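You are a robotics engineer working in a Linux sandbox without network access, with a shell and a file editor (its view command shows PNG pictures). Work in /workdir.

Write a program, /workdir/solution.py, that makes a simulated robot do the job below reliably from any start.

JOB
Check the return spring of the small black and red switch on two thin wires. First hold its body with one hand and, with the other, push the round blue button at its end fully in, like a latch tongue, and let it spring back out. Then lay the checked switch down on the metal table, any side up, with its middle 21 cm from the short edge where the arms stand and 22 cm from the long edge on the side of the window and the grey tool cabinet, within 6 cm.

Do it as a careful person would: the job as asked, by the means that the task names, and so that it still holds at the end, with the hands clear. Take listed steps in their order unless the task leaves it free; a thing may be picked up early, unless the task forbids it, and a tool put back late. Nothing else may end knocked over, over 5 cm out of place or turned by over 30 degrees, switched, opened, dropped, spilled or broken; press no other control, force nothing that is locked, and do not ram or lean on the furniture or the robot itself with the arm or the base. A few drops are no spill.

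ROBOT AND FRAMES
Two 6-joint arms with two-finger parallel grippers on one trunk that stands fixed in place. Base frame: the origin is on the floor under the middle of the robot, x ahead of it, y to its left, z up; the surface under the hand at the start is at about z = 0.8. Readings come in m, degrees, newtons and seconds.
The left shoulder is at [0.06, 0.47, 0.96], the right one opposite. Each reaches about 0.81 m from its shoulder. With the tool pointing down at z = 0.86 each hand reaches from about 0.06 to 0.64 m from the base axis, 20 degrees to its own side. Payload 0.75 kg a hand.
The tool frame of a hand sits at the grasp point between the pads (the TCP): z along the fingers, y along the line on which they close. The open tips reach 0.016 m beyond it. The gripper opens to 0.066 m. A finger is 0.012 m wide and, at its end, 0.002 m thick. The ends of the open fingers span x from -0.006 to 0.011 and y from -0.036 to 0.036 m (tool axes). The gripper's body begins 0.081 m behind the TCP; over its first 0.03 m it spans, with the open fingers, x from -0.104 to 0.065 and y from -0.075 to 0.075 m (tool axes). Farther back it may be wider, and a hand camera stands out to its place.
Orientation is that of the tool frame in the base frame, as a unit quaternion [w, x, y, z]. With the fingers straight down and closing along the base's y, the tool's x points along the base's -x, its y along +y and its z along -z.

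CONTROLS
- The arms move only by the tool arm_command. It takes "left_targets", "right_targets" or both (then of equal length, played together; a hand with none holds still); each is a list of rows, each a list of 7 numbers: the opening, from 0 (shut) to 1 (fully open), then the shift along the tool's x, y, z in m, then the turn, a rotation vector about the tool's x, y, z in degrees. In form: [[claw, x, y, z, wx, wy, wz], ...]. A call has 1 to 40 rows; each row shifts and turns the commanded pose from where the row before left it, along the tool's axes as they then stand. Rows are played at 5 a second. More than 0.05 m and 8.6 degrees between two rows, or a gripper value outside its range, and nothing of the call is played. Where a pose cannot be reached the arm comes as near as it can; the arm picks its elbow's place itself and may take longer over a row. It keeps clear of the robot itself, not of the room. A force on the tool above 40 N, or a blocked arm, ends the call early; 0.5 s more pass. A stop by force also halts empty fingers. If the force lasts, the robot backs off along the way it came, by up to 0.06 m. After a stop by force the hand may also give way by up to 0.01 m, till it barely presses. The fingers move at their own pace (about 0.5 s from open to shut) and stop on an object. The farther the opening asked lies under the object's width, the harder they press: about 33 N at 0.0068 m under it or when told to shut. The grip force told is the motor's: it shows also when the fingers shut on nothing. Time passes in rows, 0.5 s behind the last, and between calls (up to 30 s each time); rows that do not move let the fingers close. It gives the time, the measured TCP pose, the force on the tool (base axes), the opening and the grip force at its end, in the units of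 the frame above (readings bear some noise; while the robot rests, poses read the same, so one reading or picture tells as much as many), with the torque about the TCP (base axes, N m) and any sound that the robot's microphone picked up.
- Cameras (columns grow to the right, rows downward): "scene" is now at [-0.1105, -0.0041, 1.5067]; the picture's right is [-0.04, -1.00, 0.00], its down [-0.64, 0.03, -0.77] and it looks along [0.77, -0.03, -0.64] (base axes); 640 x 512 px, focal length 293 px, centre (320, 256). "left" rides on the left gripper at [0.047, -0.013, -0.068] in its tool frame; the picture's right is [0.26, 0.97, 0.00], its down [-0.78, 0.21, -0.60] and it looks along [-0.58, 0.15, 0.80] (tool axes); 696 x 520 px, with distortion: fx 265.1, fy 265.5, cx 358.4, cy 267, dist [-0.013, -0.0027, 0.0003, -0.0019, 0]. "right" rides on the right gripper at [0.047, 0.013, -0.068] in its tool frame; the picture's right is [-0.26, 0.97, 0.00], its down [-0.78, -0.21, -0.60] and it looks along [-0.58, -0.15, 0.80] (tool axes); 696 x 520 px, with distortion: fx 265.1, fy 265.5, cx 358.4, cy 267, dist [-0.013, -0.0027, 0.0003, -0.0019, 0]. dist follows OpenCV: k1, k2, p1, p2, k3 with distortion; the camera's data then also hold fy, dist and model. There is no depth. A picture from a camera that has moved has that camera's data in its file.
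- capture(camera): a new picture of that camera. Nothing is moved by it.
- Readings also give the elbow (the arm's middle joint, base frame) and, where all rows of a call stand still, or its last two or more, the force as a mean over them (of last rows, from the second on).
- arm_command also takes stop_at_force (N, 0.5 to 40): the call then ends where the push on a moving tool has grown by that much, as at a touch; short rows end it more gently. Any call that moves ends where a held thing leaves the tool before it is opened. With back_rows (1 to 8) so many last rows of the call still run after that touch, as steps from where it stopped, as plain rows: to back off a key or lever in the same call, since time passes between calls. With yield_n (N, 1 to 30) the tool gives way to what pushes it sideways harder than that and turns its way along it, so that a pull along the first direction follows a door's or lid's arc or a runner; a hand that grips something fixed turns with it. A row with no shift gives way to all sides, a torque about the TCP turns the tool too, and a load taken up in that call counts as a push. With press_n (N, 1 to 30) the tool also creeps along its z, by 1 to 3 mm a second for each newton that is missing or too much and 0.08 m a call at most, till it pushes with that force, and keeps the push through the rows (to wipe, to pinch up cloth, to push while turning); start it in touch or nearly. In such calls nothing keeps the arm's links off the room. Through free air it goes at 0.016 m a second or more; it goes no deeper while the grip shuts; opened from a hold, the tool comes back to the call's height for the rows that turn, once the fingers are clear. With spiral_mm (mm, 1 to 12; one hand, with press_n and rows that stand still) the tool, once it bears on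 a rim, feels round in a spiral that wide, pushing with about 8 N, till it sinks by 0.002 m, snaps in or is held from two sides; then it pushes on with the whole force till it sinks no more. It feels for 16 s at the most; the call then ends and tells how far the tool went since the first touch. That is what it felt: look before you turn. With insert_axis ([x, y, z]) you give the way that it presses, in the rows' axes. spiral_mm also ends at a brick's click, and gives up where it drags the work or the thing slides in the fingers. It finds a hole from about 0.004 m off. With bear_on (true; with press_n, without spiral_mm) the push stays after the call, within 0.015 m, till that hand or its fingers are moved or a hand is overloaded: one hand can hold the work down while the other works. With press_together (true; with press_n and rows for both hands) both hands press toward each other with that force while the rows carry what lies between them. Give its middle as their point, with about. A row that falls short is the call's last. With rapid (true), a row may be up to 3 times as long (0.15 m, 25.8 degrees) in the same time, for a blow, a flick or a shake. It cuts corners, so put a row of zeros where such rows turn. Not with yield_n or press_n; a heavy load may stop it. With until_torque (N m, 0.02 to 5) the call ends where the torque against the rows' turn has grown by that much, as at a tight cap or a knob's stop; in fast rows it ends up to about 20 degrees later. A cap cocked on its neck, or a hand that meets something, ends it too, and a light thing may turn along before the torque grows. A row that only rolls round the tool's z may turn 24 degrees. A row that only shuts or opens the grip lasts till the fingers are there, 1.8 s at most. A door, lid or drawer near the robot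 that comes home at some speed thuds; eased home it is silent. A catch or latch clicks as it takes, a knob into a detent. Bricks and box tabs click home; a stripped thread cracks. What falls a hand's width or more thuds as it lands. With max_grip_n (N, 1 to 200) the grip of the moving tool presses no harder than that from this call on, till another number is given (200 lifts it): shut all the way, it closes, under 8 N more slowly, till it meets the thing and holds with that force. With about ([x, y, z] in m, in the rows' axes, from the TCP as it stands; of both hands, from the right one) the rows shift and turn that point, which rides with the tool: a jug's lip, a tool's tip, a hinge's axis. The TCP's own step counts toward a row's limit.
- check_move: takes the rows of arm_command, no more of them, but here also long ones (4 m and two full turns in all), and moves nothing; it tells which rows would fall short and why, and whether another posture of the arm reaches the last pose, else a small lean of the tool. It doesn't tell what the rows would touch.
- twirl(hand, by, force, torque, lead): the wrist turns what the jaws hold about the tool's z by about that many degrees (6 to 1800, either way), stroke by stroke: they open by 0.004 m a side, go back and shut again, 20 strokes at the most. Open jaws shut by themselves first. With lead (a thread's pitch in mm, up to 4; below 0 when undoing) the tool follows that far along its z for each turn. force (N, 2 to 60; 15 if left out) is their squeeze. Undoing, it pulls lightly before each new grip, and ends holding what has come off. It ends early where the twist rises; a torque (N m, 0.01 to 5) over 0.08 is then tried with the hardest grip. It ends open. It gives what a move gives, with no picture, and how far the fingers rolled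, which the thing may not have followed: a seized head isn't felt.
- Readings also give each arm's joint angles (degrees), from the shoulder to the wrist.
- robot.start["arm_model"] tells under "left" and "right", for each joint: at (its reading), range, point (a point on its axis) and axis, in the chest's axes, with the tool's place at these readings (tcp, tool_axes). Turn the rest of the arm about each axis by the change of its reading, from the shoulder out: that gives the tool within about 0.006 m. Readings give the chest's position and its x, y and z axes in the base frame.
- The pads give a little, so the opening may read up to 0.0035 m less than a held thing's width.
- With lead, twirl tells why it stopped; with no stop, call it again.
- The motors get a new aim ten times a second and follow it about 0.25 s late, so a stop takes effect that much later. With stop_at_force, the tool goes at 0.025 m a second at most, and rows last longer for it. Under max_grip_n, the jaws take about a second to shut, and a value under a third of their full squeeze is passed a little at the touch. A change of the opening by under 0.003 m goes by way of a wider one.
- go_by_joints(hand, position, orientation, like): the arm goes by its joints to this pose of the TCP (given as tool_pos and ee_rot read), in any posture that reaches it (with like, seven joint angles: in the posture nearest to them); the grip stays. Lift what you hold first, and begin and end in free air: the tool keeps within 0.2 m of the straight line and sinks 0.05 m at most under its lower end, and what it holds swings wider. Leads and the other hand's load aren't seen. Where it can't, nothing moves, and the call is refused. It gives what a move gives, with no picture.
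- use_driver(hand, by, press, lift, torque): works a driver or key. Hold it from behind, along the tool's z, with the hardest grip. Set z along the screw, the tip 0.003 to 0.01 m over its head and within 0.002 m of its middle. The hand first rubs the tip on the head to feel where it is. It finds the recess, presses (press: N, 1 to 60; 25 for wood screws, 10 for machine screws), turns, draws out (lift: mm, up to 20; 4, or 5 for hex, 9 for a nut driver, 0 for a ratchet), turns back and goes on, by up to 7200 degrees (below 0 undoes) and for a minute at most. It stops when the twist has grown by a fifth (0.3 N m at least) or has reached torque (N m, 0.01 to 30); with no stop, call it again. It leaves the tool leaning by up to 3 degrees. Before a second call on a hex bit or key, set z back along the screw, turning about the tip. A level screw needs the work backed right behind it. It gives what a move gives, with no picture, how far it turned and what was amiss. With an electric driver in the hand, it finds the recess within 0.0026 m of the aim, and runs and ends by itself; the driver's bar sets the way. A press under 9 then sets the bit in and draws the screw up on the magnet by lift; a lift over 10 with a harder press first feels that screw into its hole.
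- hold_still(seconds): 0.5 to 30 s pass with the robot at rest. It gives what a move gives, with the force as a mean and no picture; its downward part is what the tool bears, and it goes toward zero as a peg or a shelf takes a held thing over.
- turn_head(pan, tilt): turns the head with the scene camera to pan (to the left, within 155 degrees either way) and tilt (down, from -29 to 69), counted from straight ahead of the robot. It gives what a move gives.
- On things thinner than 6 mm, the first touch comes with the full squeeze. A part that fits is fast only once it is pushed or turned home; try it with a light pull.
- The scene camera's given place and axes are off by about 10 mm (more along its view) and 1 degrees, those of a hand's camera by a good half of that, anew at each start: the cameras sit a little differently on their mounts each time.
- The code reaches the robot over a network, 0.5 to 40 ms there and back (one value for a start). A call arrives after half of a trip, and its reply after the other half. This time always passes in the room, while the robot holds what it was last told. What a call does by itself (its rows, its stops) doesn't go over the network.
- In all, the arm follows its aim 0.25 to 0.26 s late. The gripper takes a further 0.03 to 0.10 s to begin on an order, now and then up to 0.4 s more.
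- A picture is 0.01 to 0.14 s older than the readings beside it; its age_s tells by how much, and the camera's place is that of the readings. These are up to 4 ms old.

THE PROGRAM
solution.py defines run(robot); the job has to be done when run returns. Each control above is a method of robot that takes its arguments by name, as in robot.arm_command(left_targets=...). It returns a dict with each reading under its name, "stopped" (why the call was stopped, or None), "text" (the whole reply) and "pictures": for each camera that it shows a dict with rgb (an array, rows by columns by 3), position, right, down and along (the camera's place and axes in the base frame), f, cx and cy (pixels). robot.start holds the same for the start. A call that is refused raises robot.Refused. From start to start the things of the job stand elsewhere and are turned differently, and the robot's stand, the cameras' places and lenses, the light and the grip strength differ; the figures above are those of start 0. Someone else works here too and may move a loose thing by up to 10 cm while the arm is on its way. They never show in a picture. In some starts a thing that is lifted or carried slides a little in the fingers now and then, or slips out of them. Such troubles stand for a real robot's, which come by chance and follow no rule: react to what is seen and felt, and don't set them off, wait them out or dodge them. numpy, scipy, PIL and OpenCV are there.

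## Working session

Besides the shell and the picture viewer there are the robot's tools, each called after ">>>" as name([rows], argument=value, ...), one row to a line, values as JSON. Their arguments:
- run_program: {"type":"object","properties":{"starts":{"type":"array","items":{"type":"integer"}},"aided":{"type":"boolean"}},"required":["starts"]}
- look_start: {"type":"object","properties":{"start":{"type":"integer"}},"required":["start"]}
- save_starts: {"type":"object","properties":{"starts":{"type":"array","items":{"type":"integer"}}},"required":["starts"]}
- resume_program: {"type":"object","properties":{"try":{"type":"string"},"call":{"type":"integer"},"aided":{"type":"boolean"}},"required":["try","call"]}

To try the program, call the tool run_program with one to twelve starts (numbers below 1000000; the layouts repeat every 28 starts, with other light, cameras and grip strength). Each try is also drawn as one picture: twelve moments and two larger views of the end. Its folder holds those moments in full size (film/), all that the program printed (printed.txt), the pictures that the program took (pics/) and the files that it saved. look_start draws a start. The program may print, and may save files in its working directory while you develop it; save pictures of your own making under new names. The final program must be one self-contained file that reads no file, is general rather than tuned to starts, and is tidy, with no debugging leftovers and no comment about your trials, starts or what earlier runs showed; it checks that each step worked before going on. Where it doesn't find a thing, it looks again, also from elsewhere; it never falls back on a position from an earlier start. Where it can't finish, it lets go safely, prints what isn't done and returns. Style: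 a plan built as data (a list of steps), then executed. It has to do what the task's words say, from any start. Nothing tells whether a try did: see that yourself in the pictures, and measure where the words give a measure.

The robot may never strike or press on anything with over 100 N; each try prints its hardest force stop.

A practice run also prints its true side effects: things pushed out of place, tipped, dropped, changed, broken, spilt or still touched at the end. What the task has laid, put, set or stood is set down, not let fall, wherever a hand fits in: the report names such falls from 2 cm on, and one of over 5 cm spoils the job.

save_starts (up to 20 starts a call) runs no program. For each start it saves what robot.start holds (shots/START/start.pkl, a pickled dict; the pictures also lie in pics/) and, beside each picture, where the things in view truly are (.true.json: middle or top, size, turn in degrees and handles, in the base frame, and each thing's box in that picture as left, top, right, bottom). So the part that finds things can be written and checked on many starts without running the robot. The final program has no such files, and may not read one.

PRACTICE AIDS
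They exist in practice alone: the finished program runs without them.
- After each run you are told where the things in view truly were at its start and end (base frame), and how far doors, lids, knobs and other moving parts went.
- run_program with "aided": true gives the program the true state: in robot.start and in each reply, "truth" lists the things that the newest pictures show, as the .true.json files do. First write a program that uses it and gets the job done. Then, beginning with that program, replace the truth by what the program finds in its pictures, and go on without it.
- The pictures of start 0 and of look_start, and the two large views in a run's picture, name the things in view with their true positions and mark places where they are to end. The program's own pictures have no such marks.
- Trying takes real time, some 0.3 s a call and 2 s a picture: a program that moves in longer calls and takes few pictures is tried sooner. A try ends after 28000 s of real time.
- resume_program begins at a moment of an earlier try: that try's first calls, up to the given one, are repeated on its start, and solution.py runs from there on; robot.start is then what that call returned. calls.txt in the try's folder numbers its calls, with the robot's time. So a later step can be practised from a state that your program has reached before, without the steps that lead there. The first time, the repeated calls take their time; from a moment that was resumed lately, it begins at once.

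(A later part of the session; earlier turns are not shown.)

View /workdir/v/a.png

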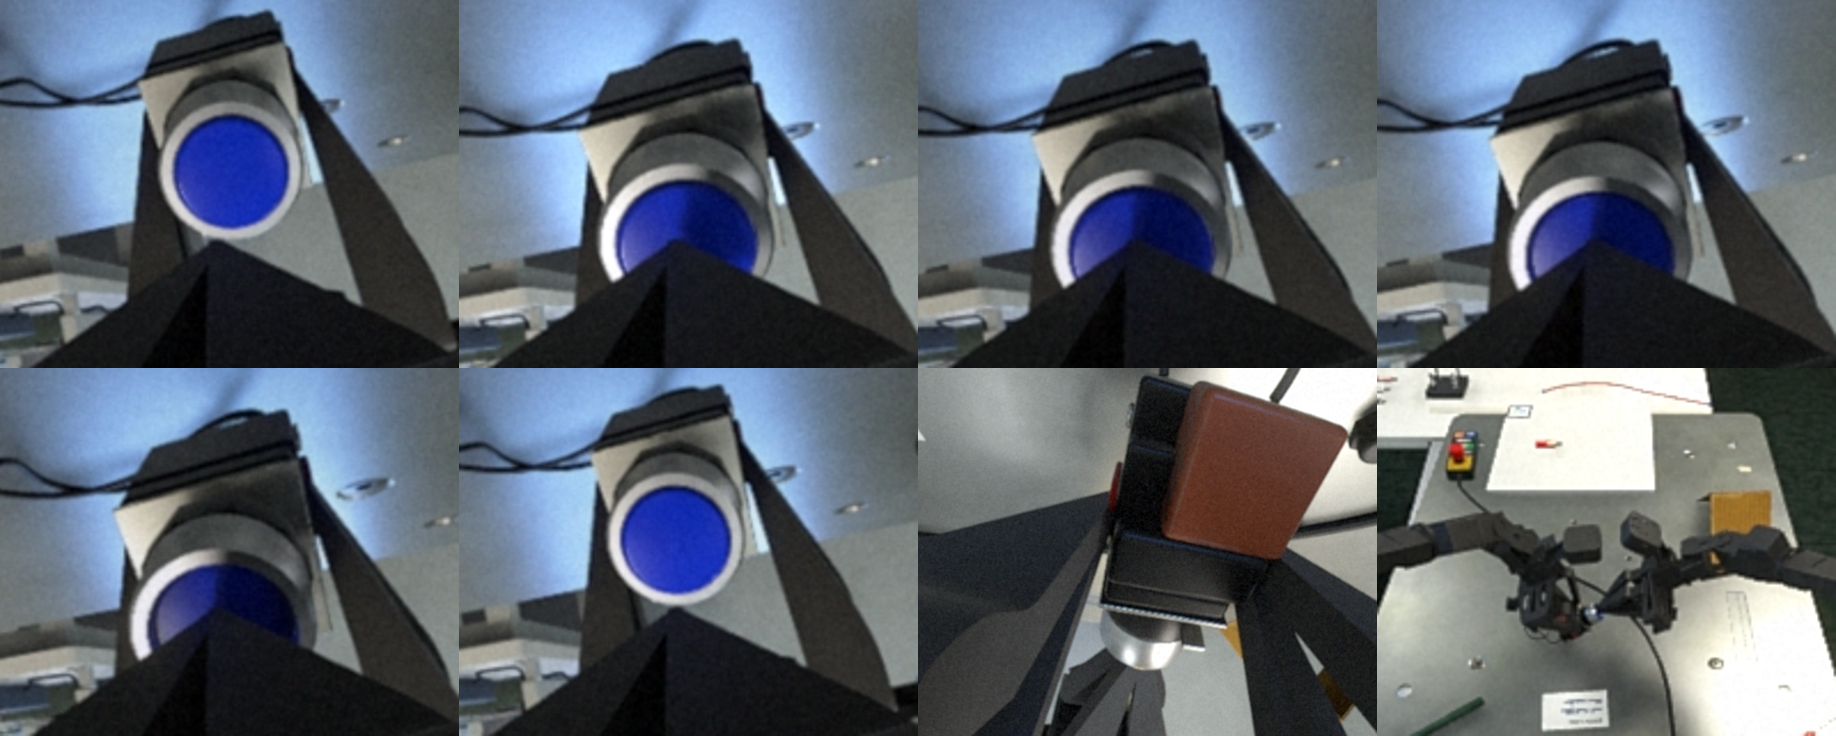

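```bash
cd /workdir && cat build.sh && cat dev/p1_geom.py dev/p3_arm.py
```

```text
#!/bin/bash
cd /workdir; cat dev/p1_geom.py dev/p2_vision.py dev/p3_arm.py dev/p4_plan.py dev/p5_job.py > solution.py
[ "$1" = final ] || cat dev/hooks.py >> solution.py
python3 -m py_compile solution.py
"""Check the return spring of the wired push-button switch, then lay the switch at its place.

Lengths are in metres and angles in degrees, in the base frame unless said otherwise.
The steps of the job are listed in PLAN at the end of the file.
"""
from collections import namedtuple
from itertools import product

import cv2
import numpy as np
from scipy import ndimage, optimize, stats
from scipy.spatial.transform import Rotation

# The job: distances from the table's near short edge and from its left (window side) long edge.
PLACE = (0.21, 0.22)
PLACE_TOLERANCE = 0.06

# The table: its height, where the wires come out of it, and how far they let the switch go.
TABLE_Z = 0.80
WIRE_OUTLET = (0.295, 0.31)
WIRE_REACH = 0.145

# The switch, in its own frame: x runs along the button's axis, from the body toward the button.
AXIS_Z = TABLE_Z + 0.017
WIRE_END = np.array([-0.036, 0.0, 0.0])
GRIP_SPOT = np.array([-0.001, 0.0, 0.0])
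BUTTON_FACE = np.array([0.0395, 0.0, 0.0])
BUTTON_RADIUS = 0.0115
BUTTON_TRAVEL = 0.004

# The hand, in its tool frame.
FINGERTIP = np.array([0.004, 0.0, 0.016])
PINCH = np.array([0.0035, 0.0, 0.010])
HAND_CORNERS = np.array([[0.055, 0.025, -0.060], [0.055, -0.025, -0.060],
                         [0.067, 0.025, -0.078], [0.067, -0.025, -0.078],
                         [0.025, 0.075, -0.081], [0.025, -0.075, -0.081],
                         [-0.025, 0.075, -0.081], [-0.025, -0.075, -0.081],
                         [-0.104, 0.022, -0.095], [-0.104, -0.022, -0.095]])

X, Y, Z = np.eye(3)
FINGERS_DOWN = np.diag([-1.0, 1.0, -1.0])


# ---------------------------------------------------------------- geometry

def unit(vector):
    return np.asarray(vector, float) / np.linalg.norm(vector)


def turn(axis, degrees):
    return cv2.Rodrigues(np.asarray(axis, float) * np.radians(degrees))[0]


def axes_along(z, x_hint):
    """Right-handed axes with the given z, and x as near to the hint as can be."""
    z = unit(z)
    y = unit(np.cross(z, x_hint))
    return np.column_stack([np.cross(y, z), y, z])


class Pose:
    """A place p and axes R (as columns)."""

    def __init__(self, p, R):
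        self.p, self.R = np.asarray(p, float), np.asarray(R, float)

    def __matmul__(self, other):
        return Pose(self.outer(other.p), self.R @ other.R)

    def inverse(self):
        return Pose(-self.p @ self.R, self.R.T)

    def outer(self, points):
        return np.asarray(points) @ self.R.T + self.p

    def inner(self, points):
        return (np.asarray(points) - self.p) @ self.R

    def shifted(self, by):
        return Pose(self.p + by, self.R)

    def distance(self, other):
        return float(np.linalg.norm(other.p - self.p))

    def turn_to(self, other):
        """Rotation vector, in this pose's axes, that leads to the other pose's axes."""
        return Rotation.from_matrix(self.R.T @ other.R).as_rotvec(degrees=True)

    def angle(self, other):
        return float(np.linalg.norm(self.turn_to(other)))

    @property
    def yaw(self):
        return float(np.degrees(np.arctan2(self.R[1, 0], self.R[0, 0])))


# ---------------------------------------------------------------- the arms

class Trouble(Exception):
    """A step did not work out; the job can be taken up again."""


class Arm:
    """One arm. Its joints are soft and have friction, so each is aimed a lead ahead of its goal."""

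    SAG = np.array([0.0, -1.7, -0.5, 0.0, 0.0, 0.0])
    FRICTION = np.array([0.1, 1.2, 0.4, 0.15, 0.3, 0.1])
    LEAD_RANGE = np.array([0.3, 1.2, 1.2, 0.6, 0.8, 0.5])
    FULL_OPENING = 0.066

    def __init__(self, rig, name):
        self.rig, self.name = rig, name
        model = rig.reading["arm_model"][name]
        shoulder, elbow, wrist = np.array(model["point"])[[1, 3, 5]]
        self.shoulder = shoulder + rig.reading["chest position"]
        self.upper, self.fore, self.hand = np.linalg.norm([elbow - shoulder, wrist - elbow, model["tcp"] - wrist], axis=1)
        self.crank = np.degrees(np.arccos(unit(elbow - shoulder)[2])) * np.sign(
            np.cross(Z, elbow - shoulder) @ model["axis"][1]) - model["at"][1]
        self.limits = np.delete(model["range"], 2, axis=0)
        self.leads = {way: self.SAG + way * self.FRICTION for way in (-1, 1)}
        self.aim = self.joints(self.pose) + self.SAG
        self.claw = 1.0
        self.mount = None

    @property
    def pose(self):
        reading = self.rig.reading
        return Pose(reading[self.name + "_tool_pos"],
                    Rotation.from_quat(np.roll(reading[self.name + "_ee_rot"], -1)).as_matrix())

    @property
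    def opening(self):
        return self.rig.reading[self.name + "_opening"]

    def wrist(self, pose):
        return pose.outer(-self.hand * Z) - self.shoulder

    def joints(self, pose):
        """Joint angles for a tool pose, with the elbow up and the wrist bent forward."""
        wrist = self.wrist(pose)
        span = min(np.linalg.norm(wrist), self.upper + self.fore - 1e-5)
        difference = self.upper ** 2 - self.fore ** 2
        at_shoulder = np.degrees(np.arccos((span ** 2 + difference) / (2 * self.upper * span)))
        at_wrist = np.degrees(np.arccos((span ** 2 - difference) / (2 * self.fore * span)))
        heading = np.degrees(np.arctan2(wrist[1], wrist[0]))
        slope = np.degrees(np.arctan2(np.hypot(*wrist[:2]), wrist[2]))
        R = (turn(Z, heading) @ turn(Y, slope + at_wrist)).T @ pose.R
        roll, bend, spin = np.degrees([np.arctan2(R[1, 2], R[0, 2]), np.arccos(np.clip(R[2, 2], -1, 1)),
                                       np.arctan2(R[2, 1], -R[2, 0])])
        return np.array([heading, slope - at_shoulder - self.crank, at_shoulder + at_wrist + self.crank,
                         roll, bend, spin])

    def tool(self, joints):
        heading, shoulder, elbow, roll, bend, spin = joints
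        upper = turn(Z, heading) @ turn(Y, shoulder + self.crank)
        fore = turn(Z, heading) @ turn(Y, shoulder + elbow)
        R = fore @ turn(Z, roll) @ turn(Y, bend) @ turn(Z, spin)
        return Pose(self.shoulder + self.upper * upper[:, 2] + self.fore * fore[:, 2] + self.hand * R[:, 2], R)

    def strain(self, pose):
        """0 for an easy pose, more near the arm's limits or the table, infinite beyond them."""
        spare_reach = self.upper + self.fore - np.linalg.norm(self.wrist(pose)) - 0.003
        spare_height = pose.outer(HAND_CORNERS)[:, 2].min() - TABLE_Z - 0.014
        if min(spare_reach, spare_height) < 0:
            return np.inf
        joints = self.joints(pose)
        spare = np.minimum(joints - self.limits[:, 0], self.limits[:, 1] - joints) - [3, 1, 3, 3, 3, 4]
        shares = np.r_[spare_reach / 0.03, spare_height / 0.02, spare / [10, 5, 5, 10, 10, 20], (joints[4] - 15) / 15]
        return np.inf if shares.min() < 0 else float(np.sum(np.maximum(1 - shares, 0) ** 2))

    def play(self, aims, rests=0, **options):
        """Send joint aims as rows of tool steps, one row each unless the step is too long for one."""
        rows, last = [], self.tool(self.aim)
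        for pose in map(self.tool, aims):
            count = int(max(last.distance(pose) / 0.048, last.angle(pose) / 8.4)) + 1
            twist = last.turn_to(pose) / count
            for done in range(count):
                shift = (pose.p - last.p) @ last.R @ turn(twist, done) / count
                rows.append([self.claw, *map(float, shift), *map(float, twist)])
            last = pose
        rows += [[self.claw, 0, 0, 0, 0, 0, 0]] * rests
        for first in range(0, len(rows), 40):
            reply = self.rig.call("arm_command", **{self.name + "_targets": rows[first:first + 40]}, **options)
            if reply["stopped"]:
                self.aim = self.joints(self.pose) + self.SAG
                return reply["stopped"]
        self.aim = aims[-1] if len(aims) else self.aim
        return None

    def path(self, goals, speed):
        """Joint angles, five a second, along straight lines of the tool point through the goals."""
        path, start = [], self.pose
        for goal in goals:
            first, last = self.joints(start), self.joints(goal)
            count = int(max(start.distance(goal) / (0.2 * speed), np.abs(last - first).max() / 7)) + 1
            for share in np.arange(1, count + 1) / count:
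                R = self.tool(first + share * (last - first)).R
                path.append(self.joints(Pose(start.p + share * (goal.p - start.p), R)))
            start = goal
        return path

    def move(self, *goals, speed=0.12, free=True):
        """Go through the goals. Through free air, the leads that the joints needed are learnt."""
        for _ in range(3):
            at, aim, ways, aims = self.joints(self.pose), self.aim, np.zeros(6), []
            for joints in self.path(goals, speed):
                moving = np.abs(joints - at) > 0.06
                ways = np.where(moving, np.sign(joints - at), ways)
                aim = np.where(moving, joints + np.where(ways > 0, self.leads[1], self.leads[-1]), aim)
                at = np.where(moving, joints, at)
                aims.append(aim)
            stopped = self.play(aims, rests=1)
            if not stopped:
                break
            goals, speed = goals[-1:], speed / 2
        else:
            raise Trouble(f"the {self.name} arm was stopped: {stopped}")
        for way, leads in self.leads.items():
            usual = self.SAG + way * self.FRICTION
            needed = np.clip(self.aim - self.joints(self.pose), usual - self.LEAD_RANGE, usual + self.LEAD_RANGE)
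            leads += 0.8 * (needed - leads) * (ways == way) * free

    def settle(self, goal, tolerance):
        """Correct the tool's place until it reads within the tolerance of the goal."""
        for _ in range(4):
            if self.pose.distance(goal) <= tolerance:
                break
            self.move(goal, speed=0.05)

    def swing(self, goal):
        """Go by the joints through free air. This also tells exactly where the arm is aimed."""
        quaternion = np.roll(Rotation.from_matrix(goal.R).as_quat(), 1)
        mirror = -1 if self.name == "left" else 1
        like = np.insert(self.joints(goal) * [mirror, 1, 1, mirror, 1, mirror], 2, 0)
        try:
            reply = self.rig.call("go_by_joints", hand=self.name, position=goal.p.tolist(),
                                  orientation=quaternion.tolist(), like=like.tolist())
            self.aim = self.joints(self.pose) + self.SAG if reply["stopped"] else self.joints(goal)
        except self.rig.robot.Refused:
            pass
        if self.pose.distance(goal) > 0.05:
            self.move(goal)

    def set_opening(self, opening, rests=1):
        self.claw = float(np.clip(opening / self.FULL_OPENING, 0, 1))
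        self.play([], rests=rests)

    def look(self):
        view = View(self.rig.picture(self.name), self.mount)
        hide_fingers(view, self.pose, self.opening)
        return view


class Rig:
    """The robot with its newest readings."""

    def __init__(self, robot):
        self.robot, self.reading = robot, dict(robot.start)
        self.arms = [Arm(self, "left"), Arm(self, "right")]

    def call(self, control, **arguments):
        reply = getattr(self.robot, control)(**arguments)
        self.reading.update(reply)
        return reply

    def picture(self, camera):
        return self.call("capture", camera=camera)["pictures"][camera]

    def other(self, arm):
        return self.arms[1 - self.arms.index(arm)]
```

```bash
cd /workdir && cat dev/p2_vision.py
```

```text
# ---------------------------------------------------------------- pictures

class View:
    """A picture with its camera. For a hand camera, mount corrects the camera's given pose."""

    def __init__(self, picture, mount=None):
        self.rgb = np.asarray(picture["rgb"], np.float32)
        self.camera = Pose(picture["position"], axes_along(picture["along"], picture["right"]))
        if mount is not None:
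            self.camera = self.camera @ mount
        self.focal = np.array([picture["f"], picture.get("fy", picture["f"])])
        self.centre = np.array([picture["cx"], picture["cy"]])
        self.dist = np.asarray(picture.get("dist", np.zeros(5)), float)
        self.usable = np.ones(self.rgb.shape[:2], np.float32)

    def lens(self, local):
        """Pixels of points given in the camera's axes; what lies behind it falls far outside."""
        x, y = np.moveaxis(np.clip(local[..., :2] / np.maximum(local[..., 2:], 1e-6), -2, 2), -1, 0)
        k1, k2, p1, p2, k3 = self.dist
        r2 = x * x + y * y
        radial = 1 + r2 * (k1 + r2 * (k2 + r2 * k3))
        bent = np.stack([x * radial + 2 * p1 * x * y + p2 * (r2 + 2 * x * x),
                         y * radial + 2 * p2 * x * y + p1 * (r2 + 2 * y * y)], -1)
        return bent * self.focal + self.centre

    def pixels(self, points):
        return self.lens(self.camera.inner(points))

    def rays(self, pixels):
        flat = (pixels - self.centre) / self.focal
        for _ in range(4):
            flat += (pixels - self.lens(np.insert(flat, 2, 1, axis=1))) / self.focal
        return np.insert(flat, 2, 1, axis=1) @ self.camera.R.T

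    def sample(self, grid):
        """Colours seen at a 2-D grid of points, and whether each point is in clear view."""
        at = self.pixels(grid).astype(np.float32)
        return (cv2.remap(self.rgb, at, None, cv2.INTER_LINEAR),
                cv2.remap(self.usable, at, None, cv2.INTER_LINEAR) > 0.99)


def soft_step(value, width):
    return 0.5 + 0.5 * np.tanh(value / width)


def brightness(rgb):
    return np.log(rgb.mean(-1) + 10)


def redness(rgb):
    r, g, b = np.moveaxis(rgb, -1, 0)
    return (r - g - 0.5 * np.maximum(g - b, 0)) / (r + g + b + 30)


def blueness(rgb):
    r, g, b = np.moveaxis(rgb, -1, 0)
    return (b - g - 0.5 * np.maximum(g - r, 0)) / (r + g + b + 30)


def colour_shares(rgb, seen):
    """How black, red and blue each pixel is (0 to 1), in a patch that is mostly table."""
    light = brightness(rgb)
    darkest, table = np.percentile(light[seen] if seen.any() else light, [0.5, 60])
    red = soft_step(redness(rgb) - 0.09, 0.04)
    blue = soft_step(blueness(rgb) - 0.17, 0.05)
    limit = min(darkest + 0.55 * (table - darkest), table - 0.4)
    return soft_step(limit - light, 0.3) * (1 - red) * (1 - blue), red, blue


def level_grid(xs, ys, z):
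    x, y = np.meshgrid(xs, ys, indexing="ij")
    return np.stack([x, y, np.full_like(x, z)], -1)


def read_at(image, pixels):
    return ndimage.map_coordinates(image, [pixels[..., 1], pixels[..., 0]], order=1, mode="nearest")


# ---------------------------------------------------------------- seeing the table

class Table(namedtuple("Table", "corner width")):
    """The table top; corner is its near left one, with x along the long edge."""

    def spot(self, from_near, from_left):
        return self.corner.outer([from_near, -from_left, AXIS_Z - TABLE_Z])

    def edge_distances(self, points):
        return self.corner.inner(points)[..., :2] * [1, -1]


def find_table(view):
    """The bright table top against the dark floor, from its near, left and right edges."""
    xs, ys = np.arange(0.1, 0.75, 0.003), np.arange(-0.8, 0.8, 0.003)
    rgb, seen = view.sample(level_grid(xs, ys, TABLE_Z))
    light = brightness(rgb)
    floor, top = np.percentile(light[seen], [20, 85])
    bright = ndimage.binary_closing(seen & (light > (floor + top) / 2), np.ones((3, 7)))
    labels, count = ndimage.label(ndimage.binary_opening(ndimage.binary_fill_holes(bright),
                                                         np.ones((21, 21))))
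    if not count:
        return None
    area = labels == 1 + np.argmax(np.bincount(labels.ravel())[1:])
    rows = np.flatnonzero(area.sum(1) > 0.7 * area.sum(1).max())[10:80]
    columns = np.flatnonzero(area.sum(0) > 0.5 * area.sum(0).max())[10:-10]
    if len(rows) < 40 or len(columns) < 100:
        return None
    near = np.column_stack([xs[area[:, columns].argmax(0)], ys[columns]])
    right = np.column_stack([xs[rows], ys[area[rows].argmax(1)]])
    left = np.column_stack([xs[rows], ys[::-1][area[rows, ::-1].argmax(1)]])
    R = turn(Z, -np.degrees(np.arctan(stats.siegelslopes(near[:, 0], near[:, 1])[0])))
    edges = [near @ R[:2, 0], left @ R[:2, 1], right @ R[:2, 1]]
    if max(stats.median_abs_deviation(edge) for edge in edges) > 0.006:
        return None
    near, left, right = map(np.median, edges)
    return Table(Pose(R @ [near, left, TABLE_Z], R), left - right)


# ---------------------------------------------------------------- seeing the fingers

def finger_outline(side, opening):
    """Straight edges (from, to; tool frame) of a finger as its hand's camera sees it."""
    edges = np.array([[[-15.2, 3.9, -24.0], [-1.9, 0.3, 13.0]],
                      [[1.1, 0.0, 16.0], [6.9, 0.0, 16.0]],
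                      [[9.5, 3.5, 13.0], [15.2, 14.4, -14.0]]]) / 1000
    return (edges + Y * opening / 2) * [1, side, 1]


def find_mount(view, tool, opening):
    """How the hand camera really sits, from where it sees the open fingers against the table."""
    spans = [(a, b, side) for side in (-1, 1) for a, b in finger_outline(side, opening)]
    points = np.concatenate([np.linspace(a, b, 10) for a, b, _ in spans])
    ahead = points + np.repeat([side * 1e-4 * unit(b - a) for a, b, side in spans], 10, 0)
    points, ahead = view.camera.inner(tool.outer(points)), view.camera.inner(tool.outer(ahead))
    grey = cv2.GaussianBlur(view.rgb.mean(-1), (0, 0), 0.7)
    light = np.log(grey + 10)

    def outline(place):
        at = view.lens(place(points))
        along = view.lens(place(ahead)) - at
        return at, along[..., ::-1] * [1, -1] / np.linalg.norm(along, axis=-1, keepdims=True)

    def as_pose(error):
        return Pose(error[:3], turn(error[3:], 1))

    shifts = np.mgrid[-16:17:1.5, -16:17:1.5, -16:17:2].reshape(3, -1).T / 1000
    at, out = outline(lambda local: local - shifts[:, None])
    contrast = np.clip(read_at(light, at + 5 * out) - read_at(light, at - 5 * out), -1, 0.7)
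    error = np.r_[shifts[contrast.mean(1).argmax()], 0, 0, 0]
    spread = np.array([0.005] * 3 + [0.4] * 3)
    for reach in (7, 4, 3):
        at, out = outline(as_pose(error).inner)
        line = at + np.linspace(-reach, reach, 61)[:, None, None] * out
        rise = read_at(grey, line + out) - read_at(grey, line - out)
        found, sharp = line[rise.argmax(0), np.arange(len(at))], rise.max(0) > 12

        def misfit(error):
            return ((found - outline(as_pose(error).inner)[0]) * out).sum(1)

        error = optimize.least_squares(lambda e: np.r_[2 * misfit(e) * sharp, e / spread], error,
                                       loss="soft_l1", x_scale=spread).x
    matched = (sharp & (np.abs(misfit(error)) < 1.5)).reshape(2, -1).mean(1)
    return as_pose(error) if matched.min() > 0.65 else None


def find_head_error(view, tool, opening):
    """By how much the head camera is turned (about its own axes), from where it sees the open fingers."""
    back = np.linspace(0.004, 0.05, 10)
    stem = FINGERTIP + Y * opening / 2 - np.outer(back, Z)
    flare = np.outer(back, Y)
    on_finger = stem + 0.001 * Y + 0.25 * flare
    beside = np.concatenate([stem - 0.007 * Y, stem + 0.01 * Y + 0.4 * flare,
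                             stem[0] + np.outer(0.016 + 0.2 * back, Z)])
    shifts = np.mgrid[-22:22.1:0.5, -22:22.1:0.5].reshape(2, -1).T
    light = brightness(view.rgb)

    def light_at(points):
        at = view.pixels(tool.outer(np.concatenate([points, points * [1, -1, 1]])))
        return read_at(light, at + shifts[:, None]).mean(1)

    contrast = light_at(beside) - light_at(on_finger)
    right, down = np.degrees(shifts[contrast.argmax()] / view.focal)
    return np.array([down, -right, 0]) if contrast.max() > 0.4 else None


def hide_fingers(view, tool, opening):
    for side in (-1, 1):
        lower, tip, upper = view.pixels(tool.outer(finger_outline(side, opening)))
        shape = np.int32([lower[1] + 900 * unit(lower[0] - lower[1]),
                          tip[0] + 0.4 * (tip[0] - tip[1]), tip[1] + 0.4 * (tip[1] - tip[0]),
                          upper[0] + 900 * unit(upper[1] - upper[0])])
        cv2.fillPoly(view.usable, [shape], 0)
        cv2.polylines(view.usable, [shape], True, 0, 9)


# ---------------------------------------------------------------- seeing the switch

BLACK, RED, BLUE, STEEL = 1, 2, 3, 4


def block(colour, *spans_mm):
    return colour, np.array(list(product(*spans_mm))) / 1000


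def drum(colour, span_mm, radius_mm):
    return colour, np.array([[x, radius_mm * np.cos(a), radius_mm * np.sin(a)]
                             for x in span_mm for a in np.arange(20) * np.pi / 10]) / 1000


SIDE_TAB = 0
SWITCH_PARTS = [
    block(RED, (-14, -6), (-18.5, -16.5), (-10.5, 5)),
    block(RED, (-36, -9), (-6.5, 20), (2, 18)),
    block(BLACK, (-34.5, -9), (-16.5, 16.5), (-16.5, 1)),
    block(BLACK, (-24, -9), (-16.5, -6.5), (1, 10)),
    block(BLACK, (-9, 5), (-15.5, 18), (-16.5, 17)),
    block(BLACK, (5, 13), (-15.5, 15.5), (-15.5, 15.5)),
    block(STEEL, (13, 14), (-16.5, 16.5), (-16.5, 16.5)),
    drum(BLACK, (14, 25.5), 13.8),
    drum(STEEL, (25.5, 38.8), 14.5),
    drum(BLUE, (38.8, 39.5), 1000 * BUTTON_RADIUS),
]
PART_POINTS = np.concatenate([points for _, points in SWITCH_PARTS])
PART_STARTS = np.cumsum([0] + [len(points) for _, points in SWITCH_PARTS])
PART_LOW = np.array([points.min(0) for _, points in SWITCH_PARTS])
PART_HIGH = np.array([points.max(0) for _, points in SWITCH_PARTS])

Sighting = namedtuple("Sighting", "score pose")


class Patch:
    """An undistorted close-up around a point, against which poses of the switch are scored."""

    def __init__(self, view, point, grain):
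        sight = point - view.camera.p
        self.camera = Pose(view.camera.p, axes_along(sight, view.camera.R[:, 0]))
        self.range, self.grain, self.half = np.linalg.norm(sight), grain, int(0.075 / grain)
        across = np.arange(-self.half, self.half + 1) * grain
        rgb, self.seen = view.sample(self.camera.outer(level_grid(across, across, self.range).swapaxes(0, 1)))
        black, red, blue = colour_shares(rgb, self.seen)
        self.black, coloured = black, red + blue
        gains = np.stack([np.zeros_like(black), 2 * black + 0.5 * coloured - 1,
                          2.5 * red + 0.8 * black - 1, 3 * blue + 0.5 * black - 1,
                          -0.3 * black - coloured])
        self.area = 0.06 * 0.034 / grain ** 2
        self.gains = (gains * self.seen / self.area).astype(np.float32).ravel()
        self.index = np.arange(black.size, dtype=np.int32).reshape(black.shape)
        light = cv2.GaussianBlur(brightness(rgb), (0, 0), 0.8)
        blur = max(grain, self.range / view.focal[0])
        clear = ndimage.binary_erosion(self.seen, iterations=2)
        self.edges = [(np.tanh(np.abs(np.gradient(light, axis=axis)) * blur / grain / 0.08) - 0.3)
                      * clear * 0.003 / grain / self.area for axis in (0, 1)]

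    def draw(self, pose):
        local = self.camera.inner(pose.outer(PART_POINTS))
        at = local[:, :2] / np.maximum(local[:, 2:], 0.01) * (self.range / self.grain) + self.half
        at = np.int32(16 * at)
        eye = pose.inner(self.camera.p)
        gaps = np.linalg.norm(eye - np.clip(eye, PART_LOW, PART_HIGH), axis=1)
        gaps[SIDE_TAB] = 0 if eye[1] < PART_HIGH[SIDE_TAB, 1] else np.inf
        labels = np.zeros(self.seen.shape, np.int32)
        for part in np.argsort(-gaps):
            hull = cv2.convexHull(at[PART_STARTS[part]:PART_STARTS[part + 1]])
            cv2.fillConvexPoly(labels, hull, SWITCH_PARTS[part][0], cv2.LINE_8, 4)
        return labels

    def score(self, pose):
        labels = self.draw(pose)
        return float(self.gains[labels * labels.size + self.index].sum()
                     + self.edges[0][1:][labels[1:] != labels[:-1]].sum()
                     + self.edges[1][:, 1:][labels[:, 1:] != labels[:, :-1]].sum())

    def sighting(self, pose):
        """The pose with a score that compares between patches: per area, and with table all round."""
        gap = ndimage.distance_transform_edt(self.draw(pose) == 0) * self.grain
        ring = (gap > 0.005) & (gap < 0.015) & self.seen
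        clutter = self.black[ring].mean() if ring.any() else 1
        return Sighting(self.score(pose) * self.area / max((gap == 0).sum(), 0.4 * self.area) - clutter, pose)


def climb(score, place, size, rounds):
    """Local search for the best-scoring pose; place maps size numbers near 0 to a pose."""
    simplex = np.vstack([np.zeros(size), np.eye(size)]) - 0.25
    best = optimize.minimize(lambda v: -score(place(v)), np.zeros(size), method="Nelder-Mead",
                             options=dict(initial_simplex=simplex, maxfev=rounds, xatol=0.03, fatol=0.003))
    return Sighting(-best.fun, place(best.x))


def best_few(sightings, count):
    return sorted(sightings, key=lambda sighting: -sighting.score)[:count]


def fit_lying(view, point):
    """Poses of a switch lying flat near the point, over every heading and side, best first."""
    patch = Patch(view, point, 0.0015)

    def slide(start):
        return lambda v: Pose(start.p + [0.01 * v[0], 0.01 * v[1], 0], turn(Z, 15 * v[2]) @ start.R)

    rough = []
    for yaw, roll in product(range(0, 360, 30), range(0, 360, 90)):
        R = turn(Z, yaw) @ turn(X, roll)
        rough.append(climb(patch.score, slide(Pose(point + 0.006 * R[:, 0], R)), 3, 25))
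    return best_few([climb(patch.score, slide(pose), 3, 80) for _, pose in best_few(rough, 12)], 12)


def fit_close(view, start):
    """Refine a pose in all six freedoms, since a hand camera's given pose is some degrees off."""
    patch = Patch(view, start.p, 0.0008)
    slack = 0.006 + 0.06 * np.linalg.norm((start.p - view.camera.p)[:2])
    upright = start.R[2]

    def score(pose):
        tilt = np.degrees(np.linalg.norm(pose.R[2] - upright))
        return patch.score(pose) - 0.015 * ((pose.p[2] - AXIS_Z) / slack) ** 2 - 0.015 * (tilt / 6) ** 2

    def float_about(pose, step):
        return lambda v: Pose(pose.p + patch.camera.R @ (step * v[:3] * [0.003, 0.003, 0.08 * patch.range]),
                              turn(v[3:], 6 * step) @ pose.R)

    sighting = climb(score, float_about(start, 1.0), 6, 200)
    return climb(score, float_about(sighting.pose, 0.6), 6, 200)


def dark_spots(view, around, radius):
    """Where something black, red or blue and about as big as the switch lies on the table."""
    across = np.arange(-radius, radius, 0.002)
    grid = level_grid(around[0] + across, around[1] + across, AXIS_Z)
    rgb, seen = view.sample(grid)
    seen &= np.hypot(*np.meshgrid(across, across)) < radius
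    if seen.sum() < 1000:
        return []
    marked = sum(colour_shares(rgb, seen)) * seen
    density = cv2.GaussianBlur(marked, (0, 0), 7) - cv2.GaussianBlur(marked, (0, 0), 20)
    peaks = np.argwhere((density == ndimage.maximum_filter(density, 21)) & (density > 0.2) & seen)
    return [grid[tuple(peak)] for peak in sorted(peaks, key=lambda peak: -density[tuple(peak)])[:3]]


def find_switch(view, around, radius):
    """The best sighting of the switch lying on the table near a point, or None."""
    sightings = []
    for spot in dark_spots(view, around, radius):
        poses = []
        for _, pose in fit_lying(view, spot):
            if all(pose.angle(other) > 25 for other in poses):
                poses.append(pose)
        pose = poses[0]
        if pose.distance(view.camera) < 0.4:
            pose = best_few([fit_close(view, start) for start in poses[:4]], 1)[0].pose
        sightings.append(Patch(view, pose.p, 0.001).sighting(pose))
    sightings = [sighting for sighting in sightings if sighting.score > 0.3]
    return best_few(sightings, 1)[0] if sightings else None


# ---------------------------------------------------------------- seeing the blue button

def button_rim(view, expected):
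    """Pixels on the visible rim of the blue disc nearest to an expected point, or None."""
    rgb = cv2.GaussianBlur(view.rgb, (0, 0), 0.8)
    blue = blueness(rgb)
    radius = BUTTON_RADIUS * view.focal[0] / np.linalg.norm(expected - view.camera.p)
    marked = ndimage.binary_opening((blue > 0.17) & (view.usable > 0), iterations=2)
    _, labels, sizes, middles = cv2.connectedComponentsWithStats(np.uint8(ndimage.binary_fill_holes(marked)))
    share = sizes[:, cv2.CC_STAT_AREA] / (np.pi * radius ** 2)
    off = np.where((share > 0.2) & (share < 2.5), np.linalg.norm(middles - view.pixels(expected), axis=1), np.inf)
    if off.min() > 4 * radius:
        return None
    disc = labels == off.argmin()
    angles = np.radians(np.arange(0, 360, 4))
    rays = np.column_stack([np.cos(angles), np.sin(angles)])
    lines = middles[off.argmin()] + np.arange(0, 2.5 * radius, 0.1)[:, None, None] * rays
    near = ndimage.binary_dilation(disc, iterations=4)
    inside = read_at(blue * near, lines) > 0.5 * np.median(blue[disc])
    rim = lines[len(lines) - 1 - inside[::-1].argmax(0), np.arange(len(rays))]
    rim = rim[read_at(cv2.erode(view.usable, np.ones((5, 5))), rim) > 0.99]
    return rim if len(rim) > 30 else None


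def find_button(view, expected, spread):
    """The button's face (z points into the switch) fitted to its rim; spread is how unsure its direction is."""
    rim = button_rim(view, expected.p)
    if rim is None:
        return None
    rays = view.rays(rim)

    def face(v):
        return Pose(expected.p + v[:3] / 1000, expected.R @ turn([v[3], v[4], 0], 1))

    def on_face(pose):
        eye, ways = pose.inner(view.camera.p), rays @ pose.R
        return eye - ways * eye[2] / ways[:, 2:]

    def misfit(v):
        return (np.linalg.norm(on_face(face(v)), axis=1) - BUTTON_RADIUS) / 0.0003

    first = np.r_[1000 * expected.R @ on_face(expected).mean(0), 0, 0]
    fit = optimize.least_squares(lambda v: np.r_[misfit(v), np.tile(v[3:] / spread, 4)], first,
                                 loss="soft_l1", diff_step=None).x
    return face(fit) if np.mean(np.abs(misfit(fit)) < 2) > 0.75 else None
```

```bash
cd /workdir && cat dev/p4_plan.py dev/p5_job.py
```

```text
# ---------------------------------------------------------------- choosing grasps and poses

# A grasp: the arm, the tool's pose in the frame of the switch lying level, and its cost.
Grasp = namedtuple("Grasp", "cost arm grip flip")
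# What to do with a grasp: where to hold the switch for the check (None: just move it), and where to lay it.
Errand = namedtuple("Errand", "grasp check rest")

CARRY_HEIGHT = 0.035
HOVER = 0.055
STAND_OFF = 0.05


def lying(point, yaw):
    return Pose([point[0], point[1], AXIS_Z], turn(Z, yaw))


def backed(tool, distance):
    return tool.shifted(-distance * tool.R[:, 2])


def grip_pose(flip, lean, roll, skew):
    """The tool on the switch's body. It leans toward the wires' end; with flip its camera is on the button's side."""
    R = turn(Z, skew) @ turn(X, roll) @ turn(Y, -lean) @ turn(Z, 180 * flip) @ FINGERS_DOWN
    grip = Pose(GRIP_SPOT - R @ PINCH, R)
    tips = grip.outer(FINGERTIP + list(product((-0.005, 0.005), (-0.035, 0.035), (0,))))
    return grip.shifted(Z * max(0, TABLE_Z + 0.005 - AXIS_Z - tips[:, 2].min()))


def grip_choices(leans, rolls, skews):
    return [((lean / 60) ** 2 + (roll / 15) ** 2 + (skew / 20) ** 2, grip_pose(flip, lean, roll, skew), flip)
            for flip, lean, roll, skew in product((0, 1), leans, rolls, skews)]


FIRM_GRIPS = grip_choices(range(-10, 41, 5), range(-10, 11, 5), [0])
ANY_GRIPS = grip_choices(range(-52, 53, 4), range(-20, 21, 5), range(-30, 31, 10))


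def grasps(arms, switch, choices):
    """The grasps of a lying switch that the arms can make, cheapest first."""
    found = []
    for arm, (cost, grip, flip) in product(arms, choices):
        tool = switch @ grip
        cost += arm.strain(tool)
        if cost < np.inf:
            cost += 0.5 * (arm.strain(backed(tool, HOVER)) + arm.strain(tool.shifted(0.01 * Z)))
        if cost < np.inf:
            found.append(Grasp(cost, arm, grip, flip))
    return sorted(found, key=lambda grasp: grasp.cost)


def cheapest(poses, cost):
    costs = [cost(pose) for pose in poses]
    return (min(costs), poses[int(np.argmin(costs))]) if min(costs) < np.inf else (np.inf, None)


def button_face(switch):
    """The button's face, with z pointing into the switch and x downward."""
    return Pose(switch.outer(BUTTON_FACE), axes_along(-switch.R[:, 0], -Z))


def pushing_tool(face, gap):
    """The tool with its shut fingertips a gap before the middle of the button."""
    return Pose(face.outer(-FINGERTIP - gap * Z), face.R)


def wire_strain(table, switch):
    length = np.linalg.norm(switch.outer(WIRE_END) - table.spot(*WIRE_OUTLET))
    return np.inf if length > WIRE_REACH else (length / WIRE_REACH) ** 6


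def spin_cost(grasp, start, end):
    """Long turns of the wrist twist the wires."""
    first, last = (grasp.arm.joints(switch @ grasp.grip) for switch in (start, end))
    return ((last[5] - first[5]) / 200) ** 2


def check_pose(table, grasp, pusher):
    """Where to hold the switch, low over the table, with its button raised toward the other hand."""
    toward = np.sign(pusher.shoulder[1])
    poses = [Pose(table.spot(along, across) + CARRY_HEIGHT * Z, turn(Z, toward * yaw) @ turn(Y, -pitch))
             for along, across, yaw, pitch in product((0.19, 0.22), (0.23, 0.27, 0.31, 0.35), (90, 110, 130), (22, 32, 42))]
    return cheapest(poses, lambda switch: wire_strain(table, switch) + 2 * grasp.arm.strain(switch @ grasp.grip)
                    + 3 * pusher.strain(pushing_tool(button_face(switch), -0.025))
                    + pusher.strain(pushing_tool(button_face(switch), STAND_OFF))
                    + 10 * max(0, 0.05 - grasp.grip.R[0, 2]) ** 2 + (switch.R[2, 0] - 0.53) ** 2)


def check_errand(rig, table, switch):
    """A firm grasp from which the switch can be checked and then laid at its place, or None."""
    place = table.spot(*PLACE)
    arms = [arm for arm in rig.arms if np.linalg.norm(place - arm.shoulder) < arm.upper + arm.fore + 0.1]
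    errands = []
    for grasp in grasps(arms, switch, FIRM_GRIPS)[:12]:
        check_cost, check = check_pose(table, grasp, rig.other(grasp.arm))
        if check is not None:
            rest_cost, rest = cheapest([lying(place, check.yaw + yaw) for yaw in range(-90, 91, 15)],
                                       lambda pose: wire_strain(table, pose) + grasp.arm.strain(pose @ grasp.grip)
                                       + (pose.angle(check) / 120) ** 2)
            if rest is not None:
                cost = grasp.cost + spin_cost(grasp, switch, check) + check_cost + rest_cost
                errands.append((cost, Errand(grasp, check, rest)))
    return min(errands, key=lambda errand: errand[0])[1] if errands else None


def fetch_errand(rig, table, switch):
    """Any grasp that brings the switch to where the hand nearest its place can take it firmly, or None."""
    holder = min(rig.arms, key=lambda arm: np.linalg.norm(table.spot(*PLACE) - arm.shoulder))
    heading = -np.sign(holder.shoulder[1]) * 75
    square = [grip_pose(0, lean, 0, 0) for lean in (0, 10, 20)]
    rests = [lying(table.spot(along, across), heading + yaw)
             for along, across, yaw in product((0.18, 0.21), (0.30, 0.34), range(-180, 180, 15))]
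    later = {pose: wire_strain(table, pose) + 2 * min(holder.strain(pose @ grip) for grip in square)
             + (pose.angle(lying(pose.p, heading)) / 150) ** 2 for pose in rests}
    errands = []
    for grasp in grasps(rig.arms, switch, ANY_GRIPS)[:60]:
        cost, rest = cheapest(rests, lambda pose: later[pose] + grasp.arm.strain(pose @ grasp.grip)
                              + spin_cost(grasp, switch, pose))
        if rest is not None:
            errands.append((grasp.cost + cost, Errand(grasp, None, rest)))
    return min(errands, key=lambda errand: errand[0])[1] if errands else None


# ---------------------------------------------------------------- the job

class Job:
    HEAD_POSES = [(0, 48), (12, 55), (-12, 42)]
    CLEAR_Z = TABLE_Z + 0.16

    def __init__(self, robot):
        self.rig = Rig(robot)
        self.head_mount = self.table = None
        self.errand = self.grip = None
        self.checked = False

    def rise(self, arm):
        if arm.pose.p[2] < self.CLEAR_Z - 0.03:
            away = backed(arm.pose, HOVER)
            arm.move(away, away.shifted(Z * max(0, self.CLEAR_Z - away.p[2])))

    def park(self, arm):
        spot = Pose(arm.shoulder * [1, 1.06, 1] + [0.24, 0, 0.09], FINGERS_DOWN)
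        if arm.pose.distance(spot) > 0.05:
            self.rise(arm)
            arm.swing(spot)

    def go_to(self, arm, goal):
        if arm.pose.distance(goal) > 0.05 or arm.pose.angle(goal) > 25:
            self.rise(arm)
            away = backed(goal, 0.02)
            arm.swing(away.shifted(Z * max(0, self.CLEAR_Z - away.p[2])))
        arm.move(goal)

    def head_views(self):
        for arm in self.rig.arms:
            self.park(arm)
        for pan, tilt in self.HEAD_POSES:
            if not np.allclose(self.rig.reading["head pan, tilt"], [pan, tilt], atol=1):
                self.rig.call("turn_head", pan=pan, tilt=tilt)
                self.rig.call("hold_still", seconds=0.5)
            yield View(self.rig.picture("scene"), self.head_mount)

    def survey(self):
        self.table = next(filter(None, map(find_table, self.head_views())), None)
        if self.table is None:
            raise Trouble("the table's edges were not found")

    def calibrate(self):
        head_errors = []
        for arm in self.rig.arms:
            arm.set_opening(arm.FULL_OPENING)
            for along, lean in ((0.13, 0), (0.10, 10), (0.16, -10)):
                spot = self.table.spot(along, self.table.width / 2) * [1, 1, 0] + Z * (TABLE_Z + 0.11)
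                self.go_to(arm, Pose(spot + 0.1 * arm.shoulder * Y, turn(Y, lean) @ FINGERS_DOWN))
                arm.mount = find_mount(View(self.rig.picture(arm.name)), arm.pose, arm.opening)
                if arm.mount is not None:
                    break
            else:
                raise Trouble(f"the {arm.name} camera does not show the fingers clearly")
            head_errors.append(find_head_error(View(self.rig.picture("scene")), arm.pose, arm.opening))
            self.park(arm)
        head_errors = [error for error in head_errors if error is not None]
        if head_errors:
            self.head_mount = Pose(np.zeros(3), turn(np.mean(head_errors, axis=0), 1))
        self.survey()

    def locate(self):
        for view in self.head_views():
            sighting = find_switch(view, self.table.spot(*WIRE_OUTLET), 0.24)
            if sighting:
                return lying(sighting.pose.p, sighting.pose.yaw)
        raise Trouble("the switch was not found")

    def choose(self, switch):
        errand = check_errand(self.rig, self.table, switch) or fetch_errand(self.rig, self.table, switch)
        if errand is None:
            raise Trouble("no hand can reach the switch")
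        return errand

    def see(self, arm, switch):
        sighting = find_switch(arm.look(), switch.p, 0.13)
        if sighting is None:
            raise Trouble("the switch is not where it was seen")
        return Pose(sighting.pose.p, turn(Z, sighting.pose.yaw))

    def pick(self, switch):
        errand = self.choose(switch)
        for _ in range(6):
            _, arm, grip, _ = errand.grasp
            self.park(self.rig.other(arm))
            self.go_to(arm, backed(switch @ grip, HOVER))
            seen = self.see(arm, switch)
            before, switch = switch, lying(seen.p, seen.yaw)
            if switch.distance(before) < 0.012 and switch.angle(before) < 10:
                break
            if switch.distance(before) > 0.03 or switch.angle(before) > 20 or arm.strain(switch @ grip) == np.inf:
                errand = self.choose(switch)
        arm.move(backed(switch @ grip, 0.7 * HOVER), switch @ grip, speed=0.05)
        seen = self.see(arm, switch)
        switch = lying(seen.p, seen.yaw)
        arm.settle(switch @ grip, 0.003)
        arm.set_opening(0, rests=3)
        self.errand, self.grip = errand, switch.inverse() @ arm.pose
        if not 0.025 < arm.opening < 0.055:
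            raise Trouble("the fingers did not close on the switch's body")

    def carry(self, switch):
        arm = self.errand.grasp.arm
        arm.move(arm.pose.shifted(Z * max(0, (switch @ self.grip).p[2] - arm.pose.p[2])), switch @ self.grip, speed=0.08)
        if arm.opening < 0.02:
            raise Trouble("the switch slipped out of the fingers")

    def lay_down(self):
        arm, rest = self.errand.grasp.arm, self.errand.rest
        self.carry(rest.shifted(CARRY_HEIGHT * Z))
        arm.move((rest @ self.grip).shifted(-0.004 * Z), speed=0.04, free=False)
        arm.set_opening(arm.FULL_OPENING, rests=2)
        self.rise(arm)

    def take_hold(self):
        for _ in range(3):
            self.pick(self.locate())
            if self.errand.check:
                return
            self.lay_down()

    def present(self):
        self.carry(self.errand.check)

    def push(self):
        holder = self.errand.grasp.arm
        pusher = self.rig.other(holder)
        face = button_face(holder.pose @ self.grip.inverse())
        pusher.set_opening(0)
        self.go_to(pusher, pushing_tool(face, STAND_OFF))
        holder.look()
        for gap in (0.04, 0.015, 0.008):
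            face = find_button(pusher.look(), face, 10 if gap > 0.01 else 2)
            pusher.move(pushing_tool(face, gap), speed=0.04)
            pusher.settle(pushing_tool(face, gap), 0.0015)
        face = find_button(pusher.look(), face, 1) or face
        for gap in (0.002, -0.002, -0.006, -0.010, -0.015, -0.02):
            pusher.move(pushing_tool(face, gap), speed=0.02, free=False)
            if gap in (0.002, -0.006, -0.02):
                pusher.look(), holder.look()
        self.rig.picture("scene")
        pusher.move(pushing_tool(face, 0.04), speed=0.05)
        find_button(pusher.look(), face, 5)
        self.park(pusher)
        pusher.set_opening(1)


def run(robot):
    job = Job(robot)
    for step in (job.survey, job.calibrate, job.take_hold, job.present, job.push, job.lay_down, job.locate):
        step()
```

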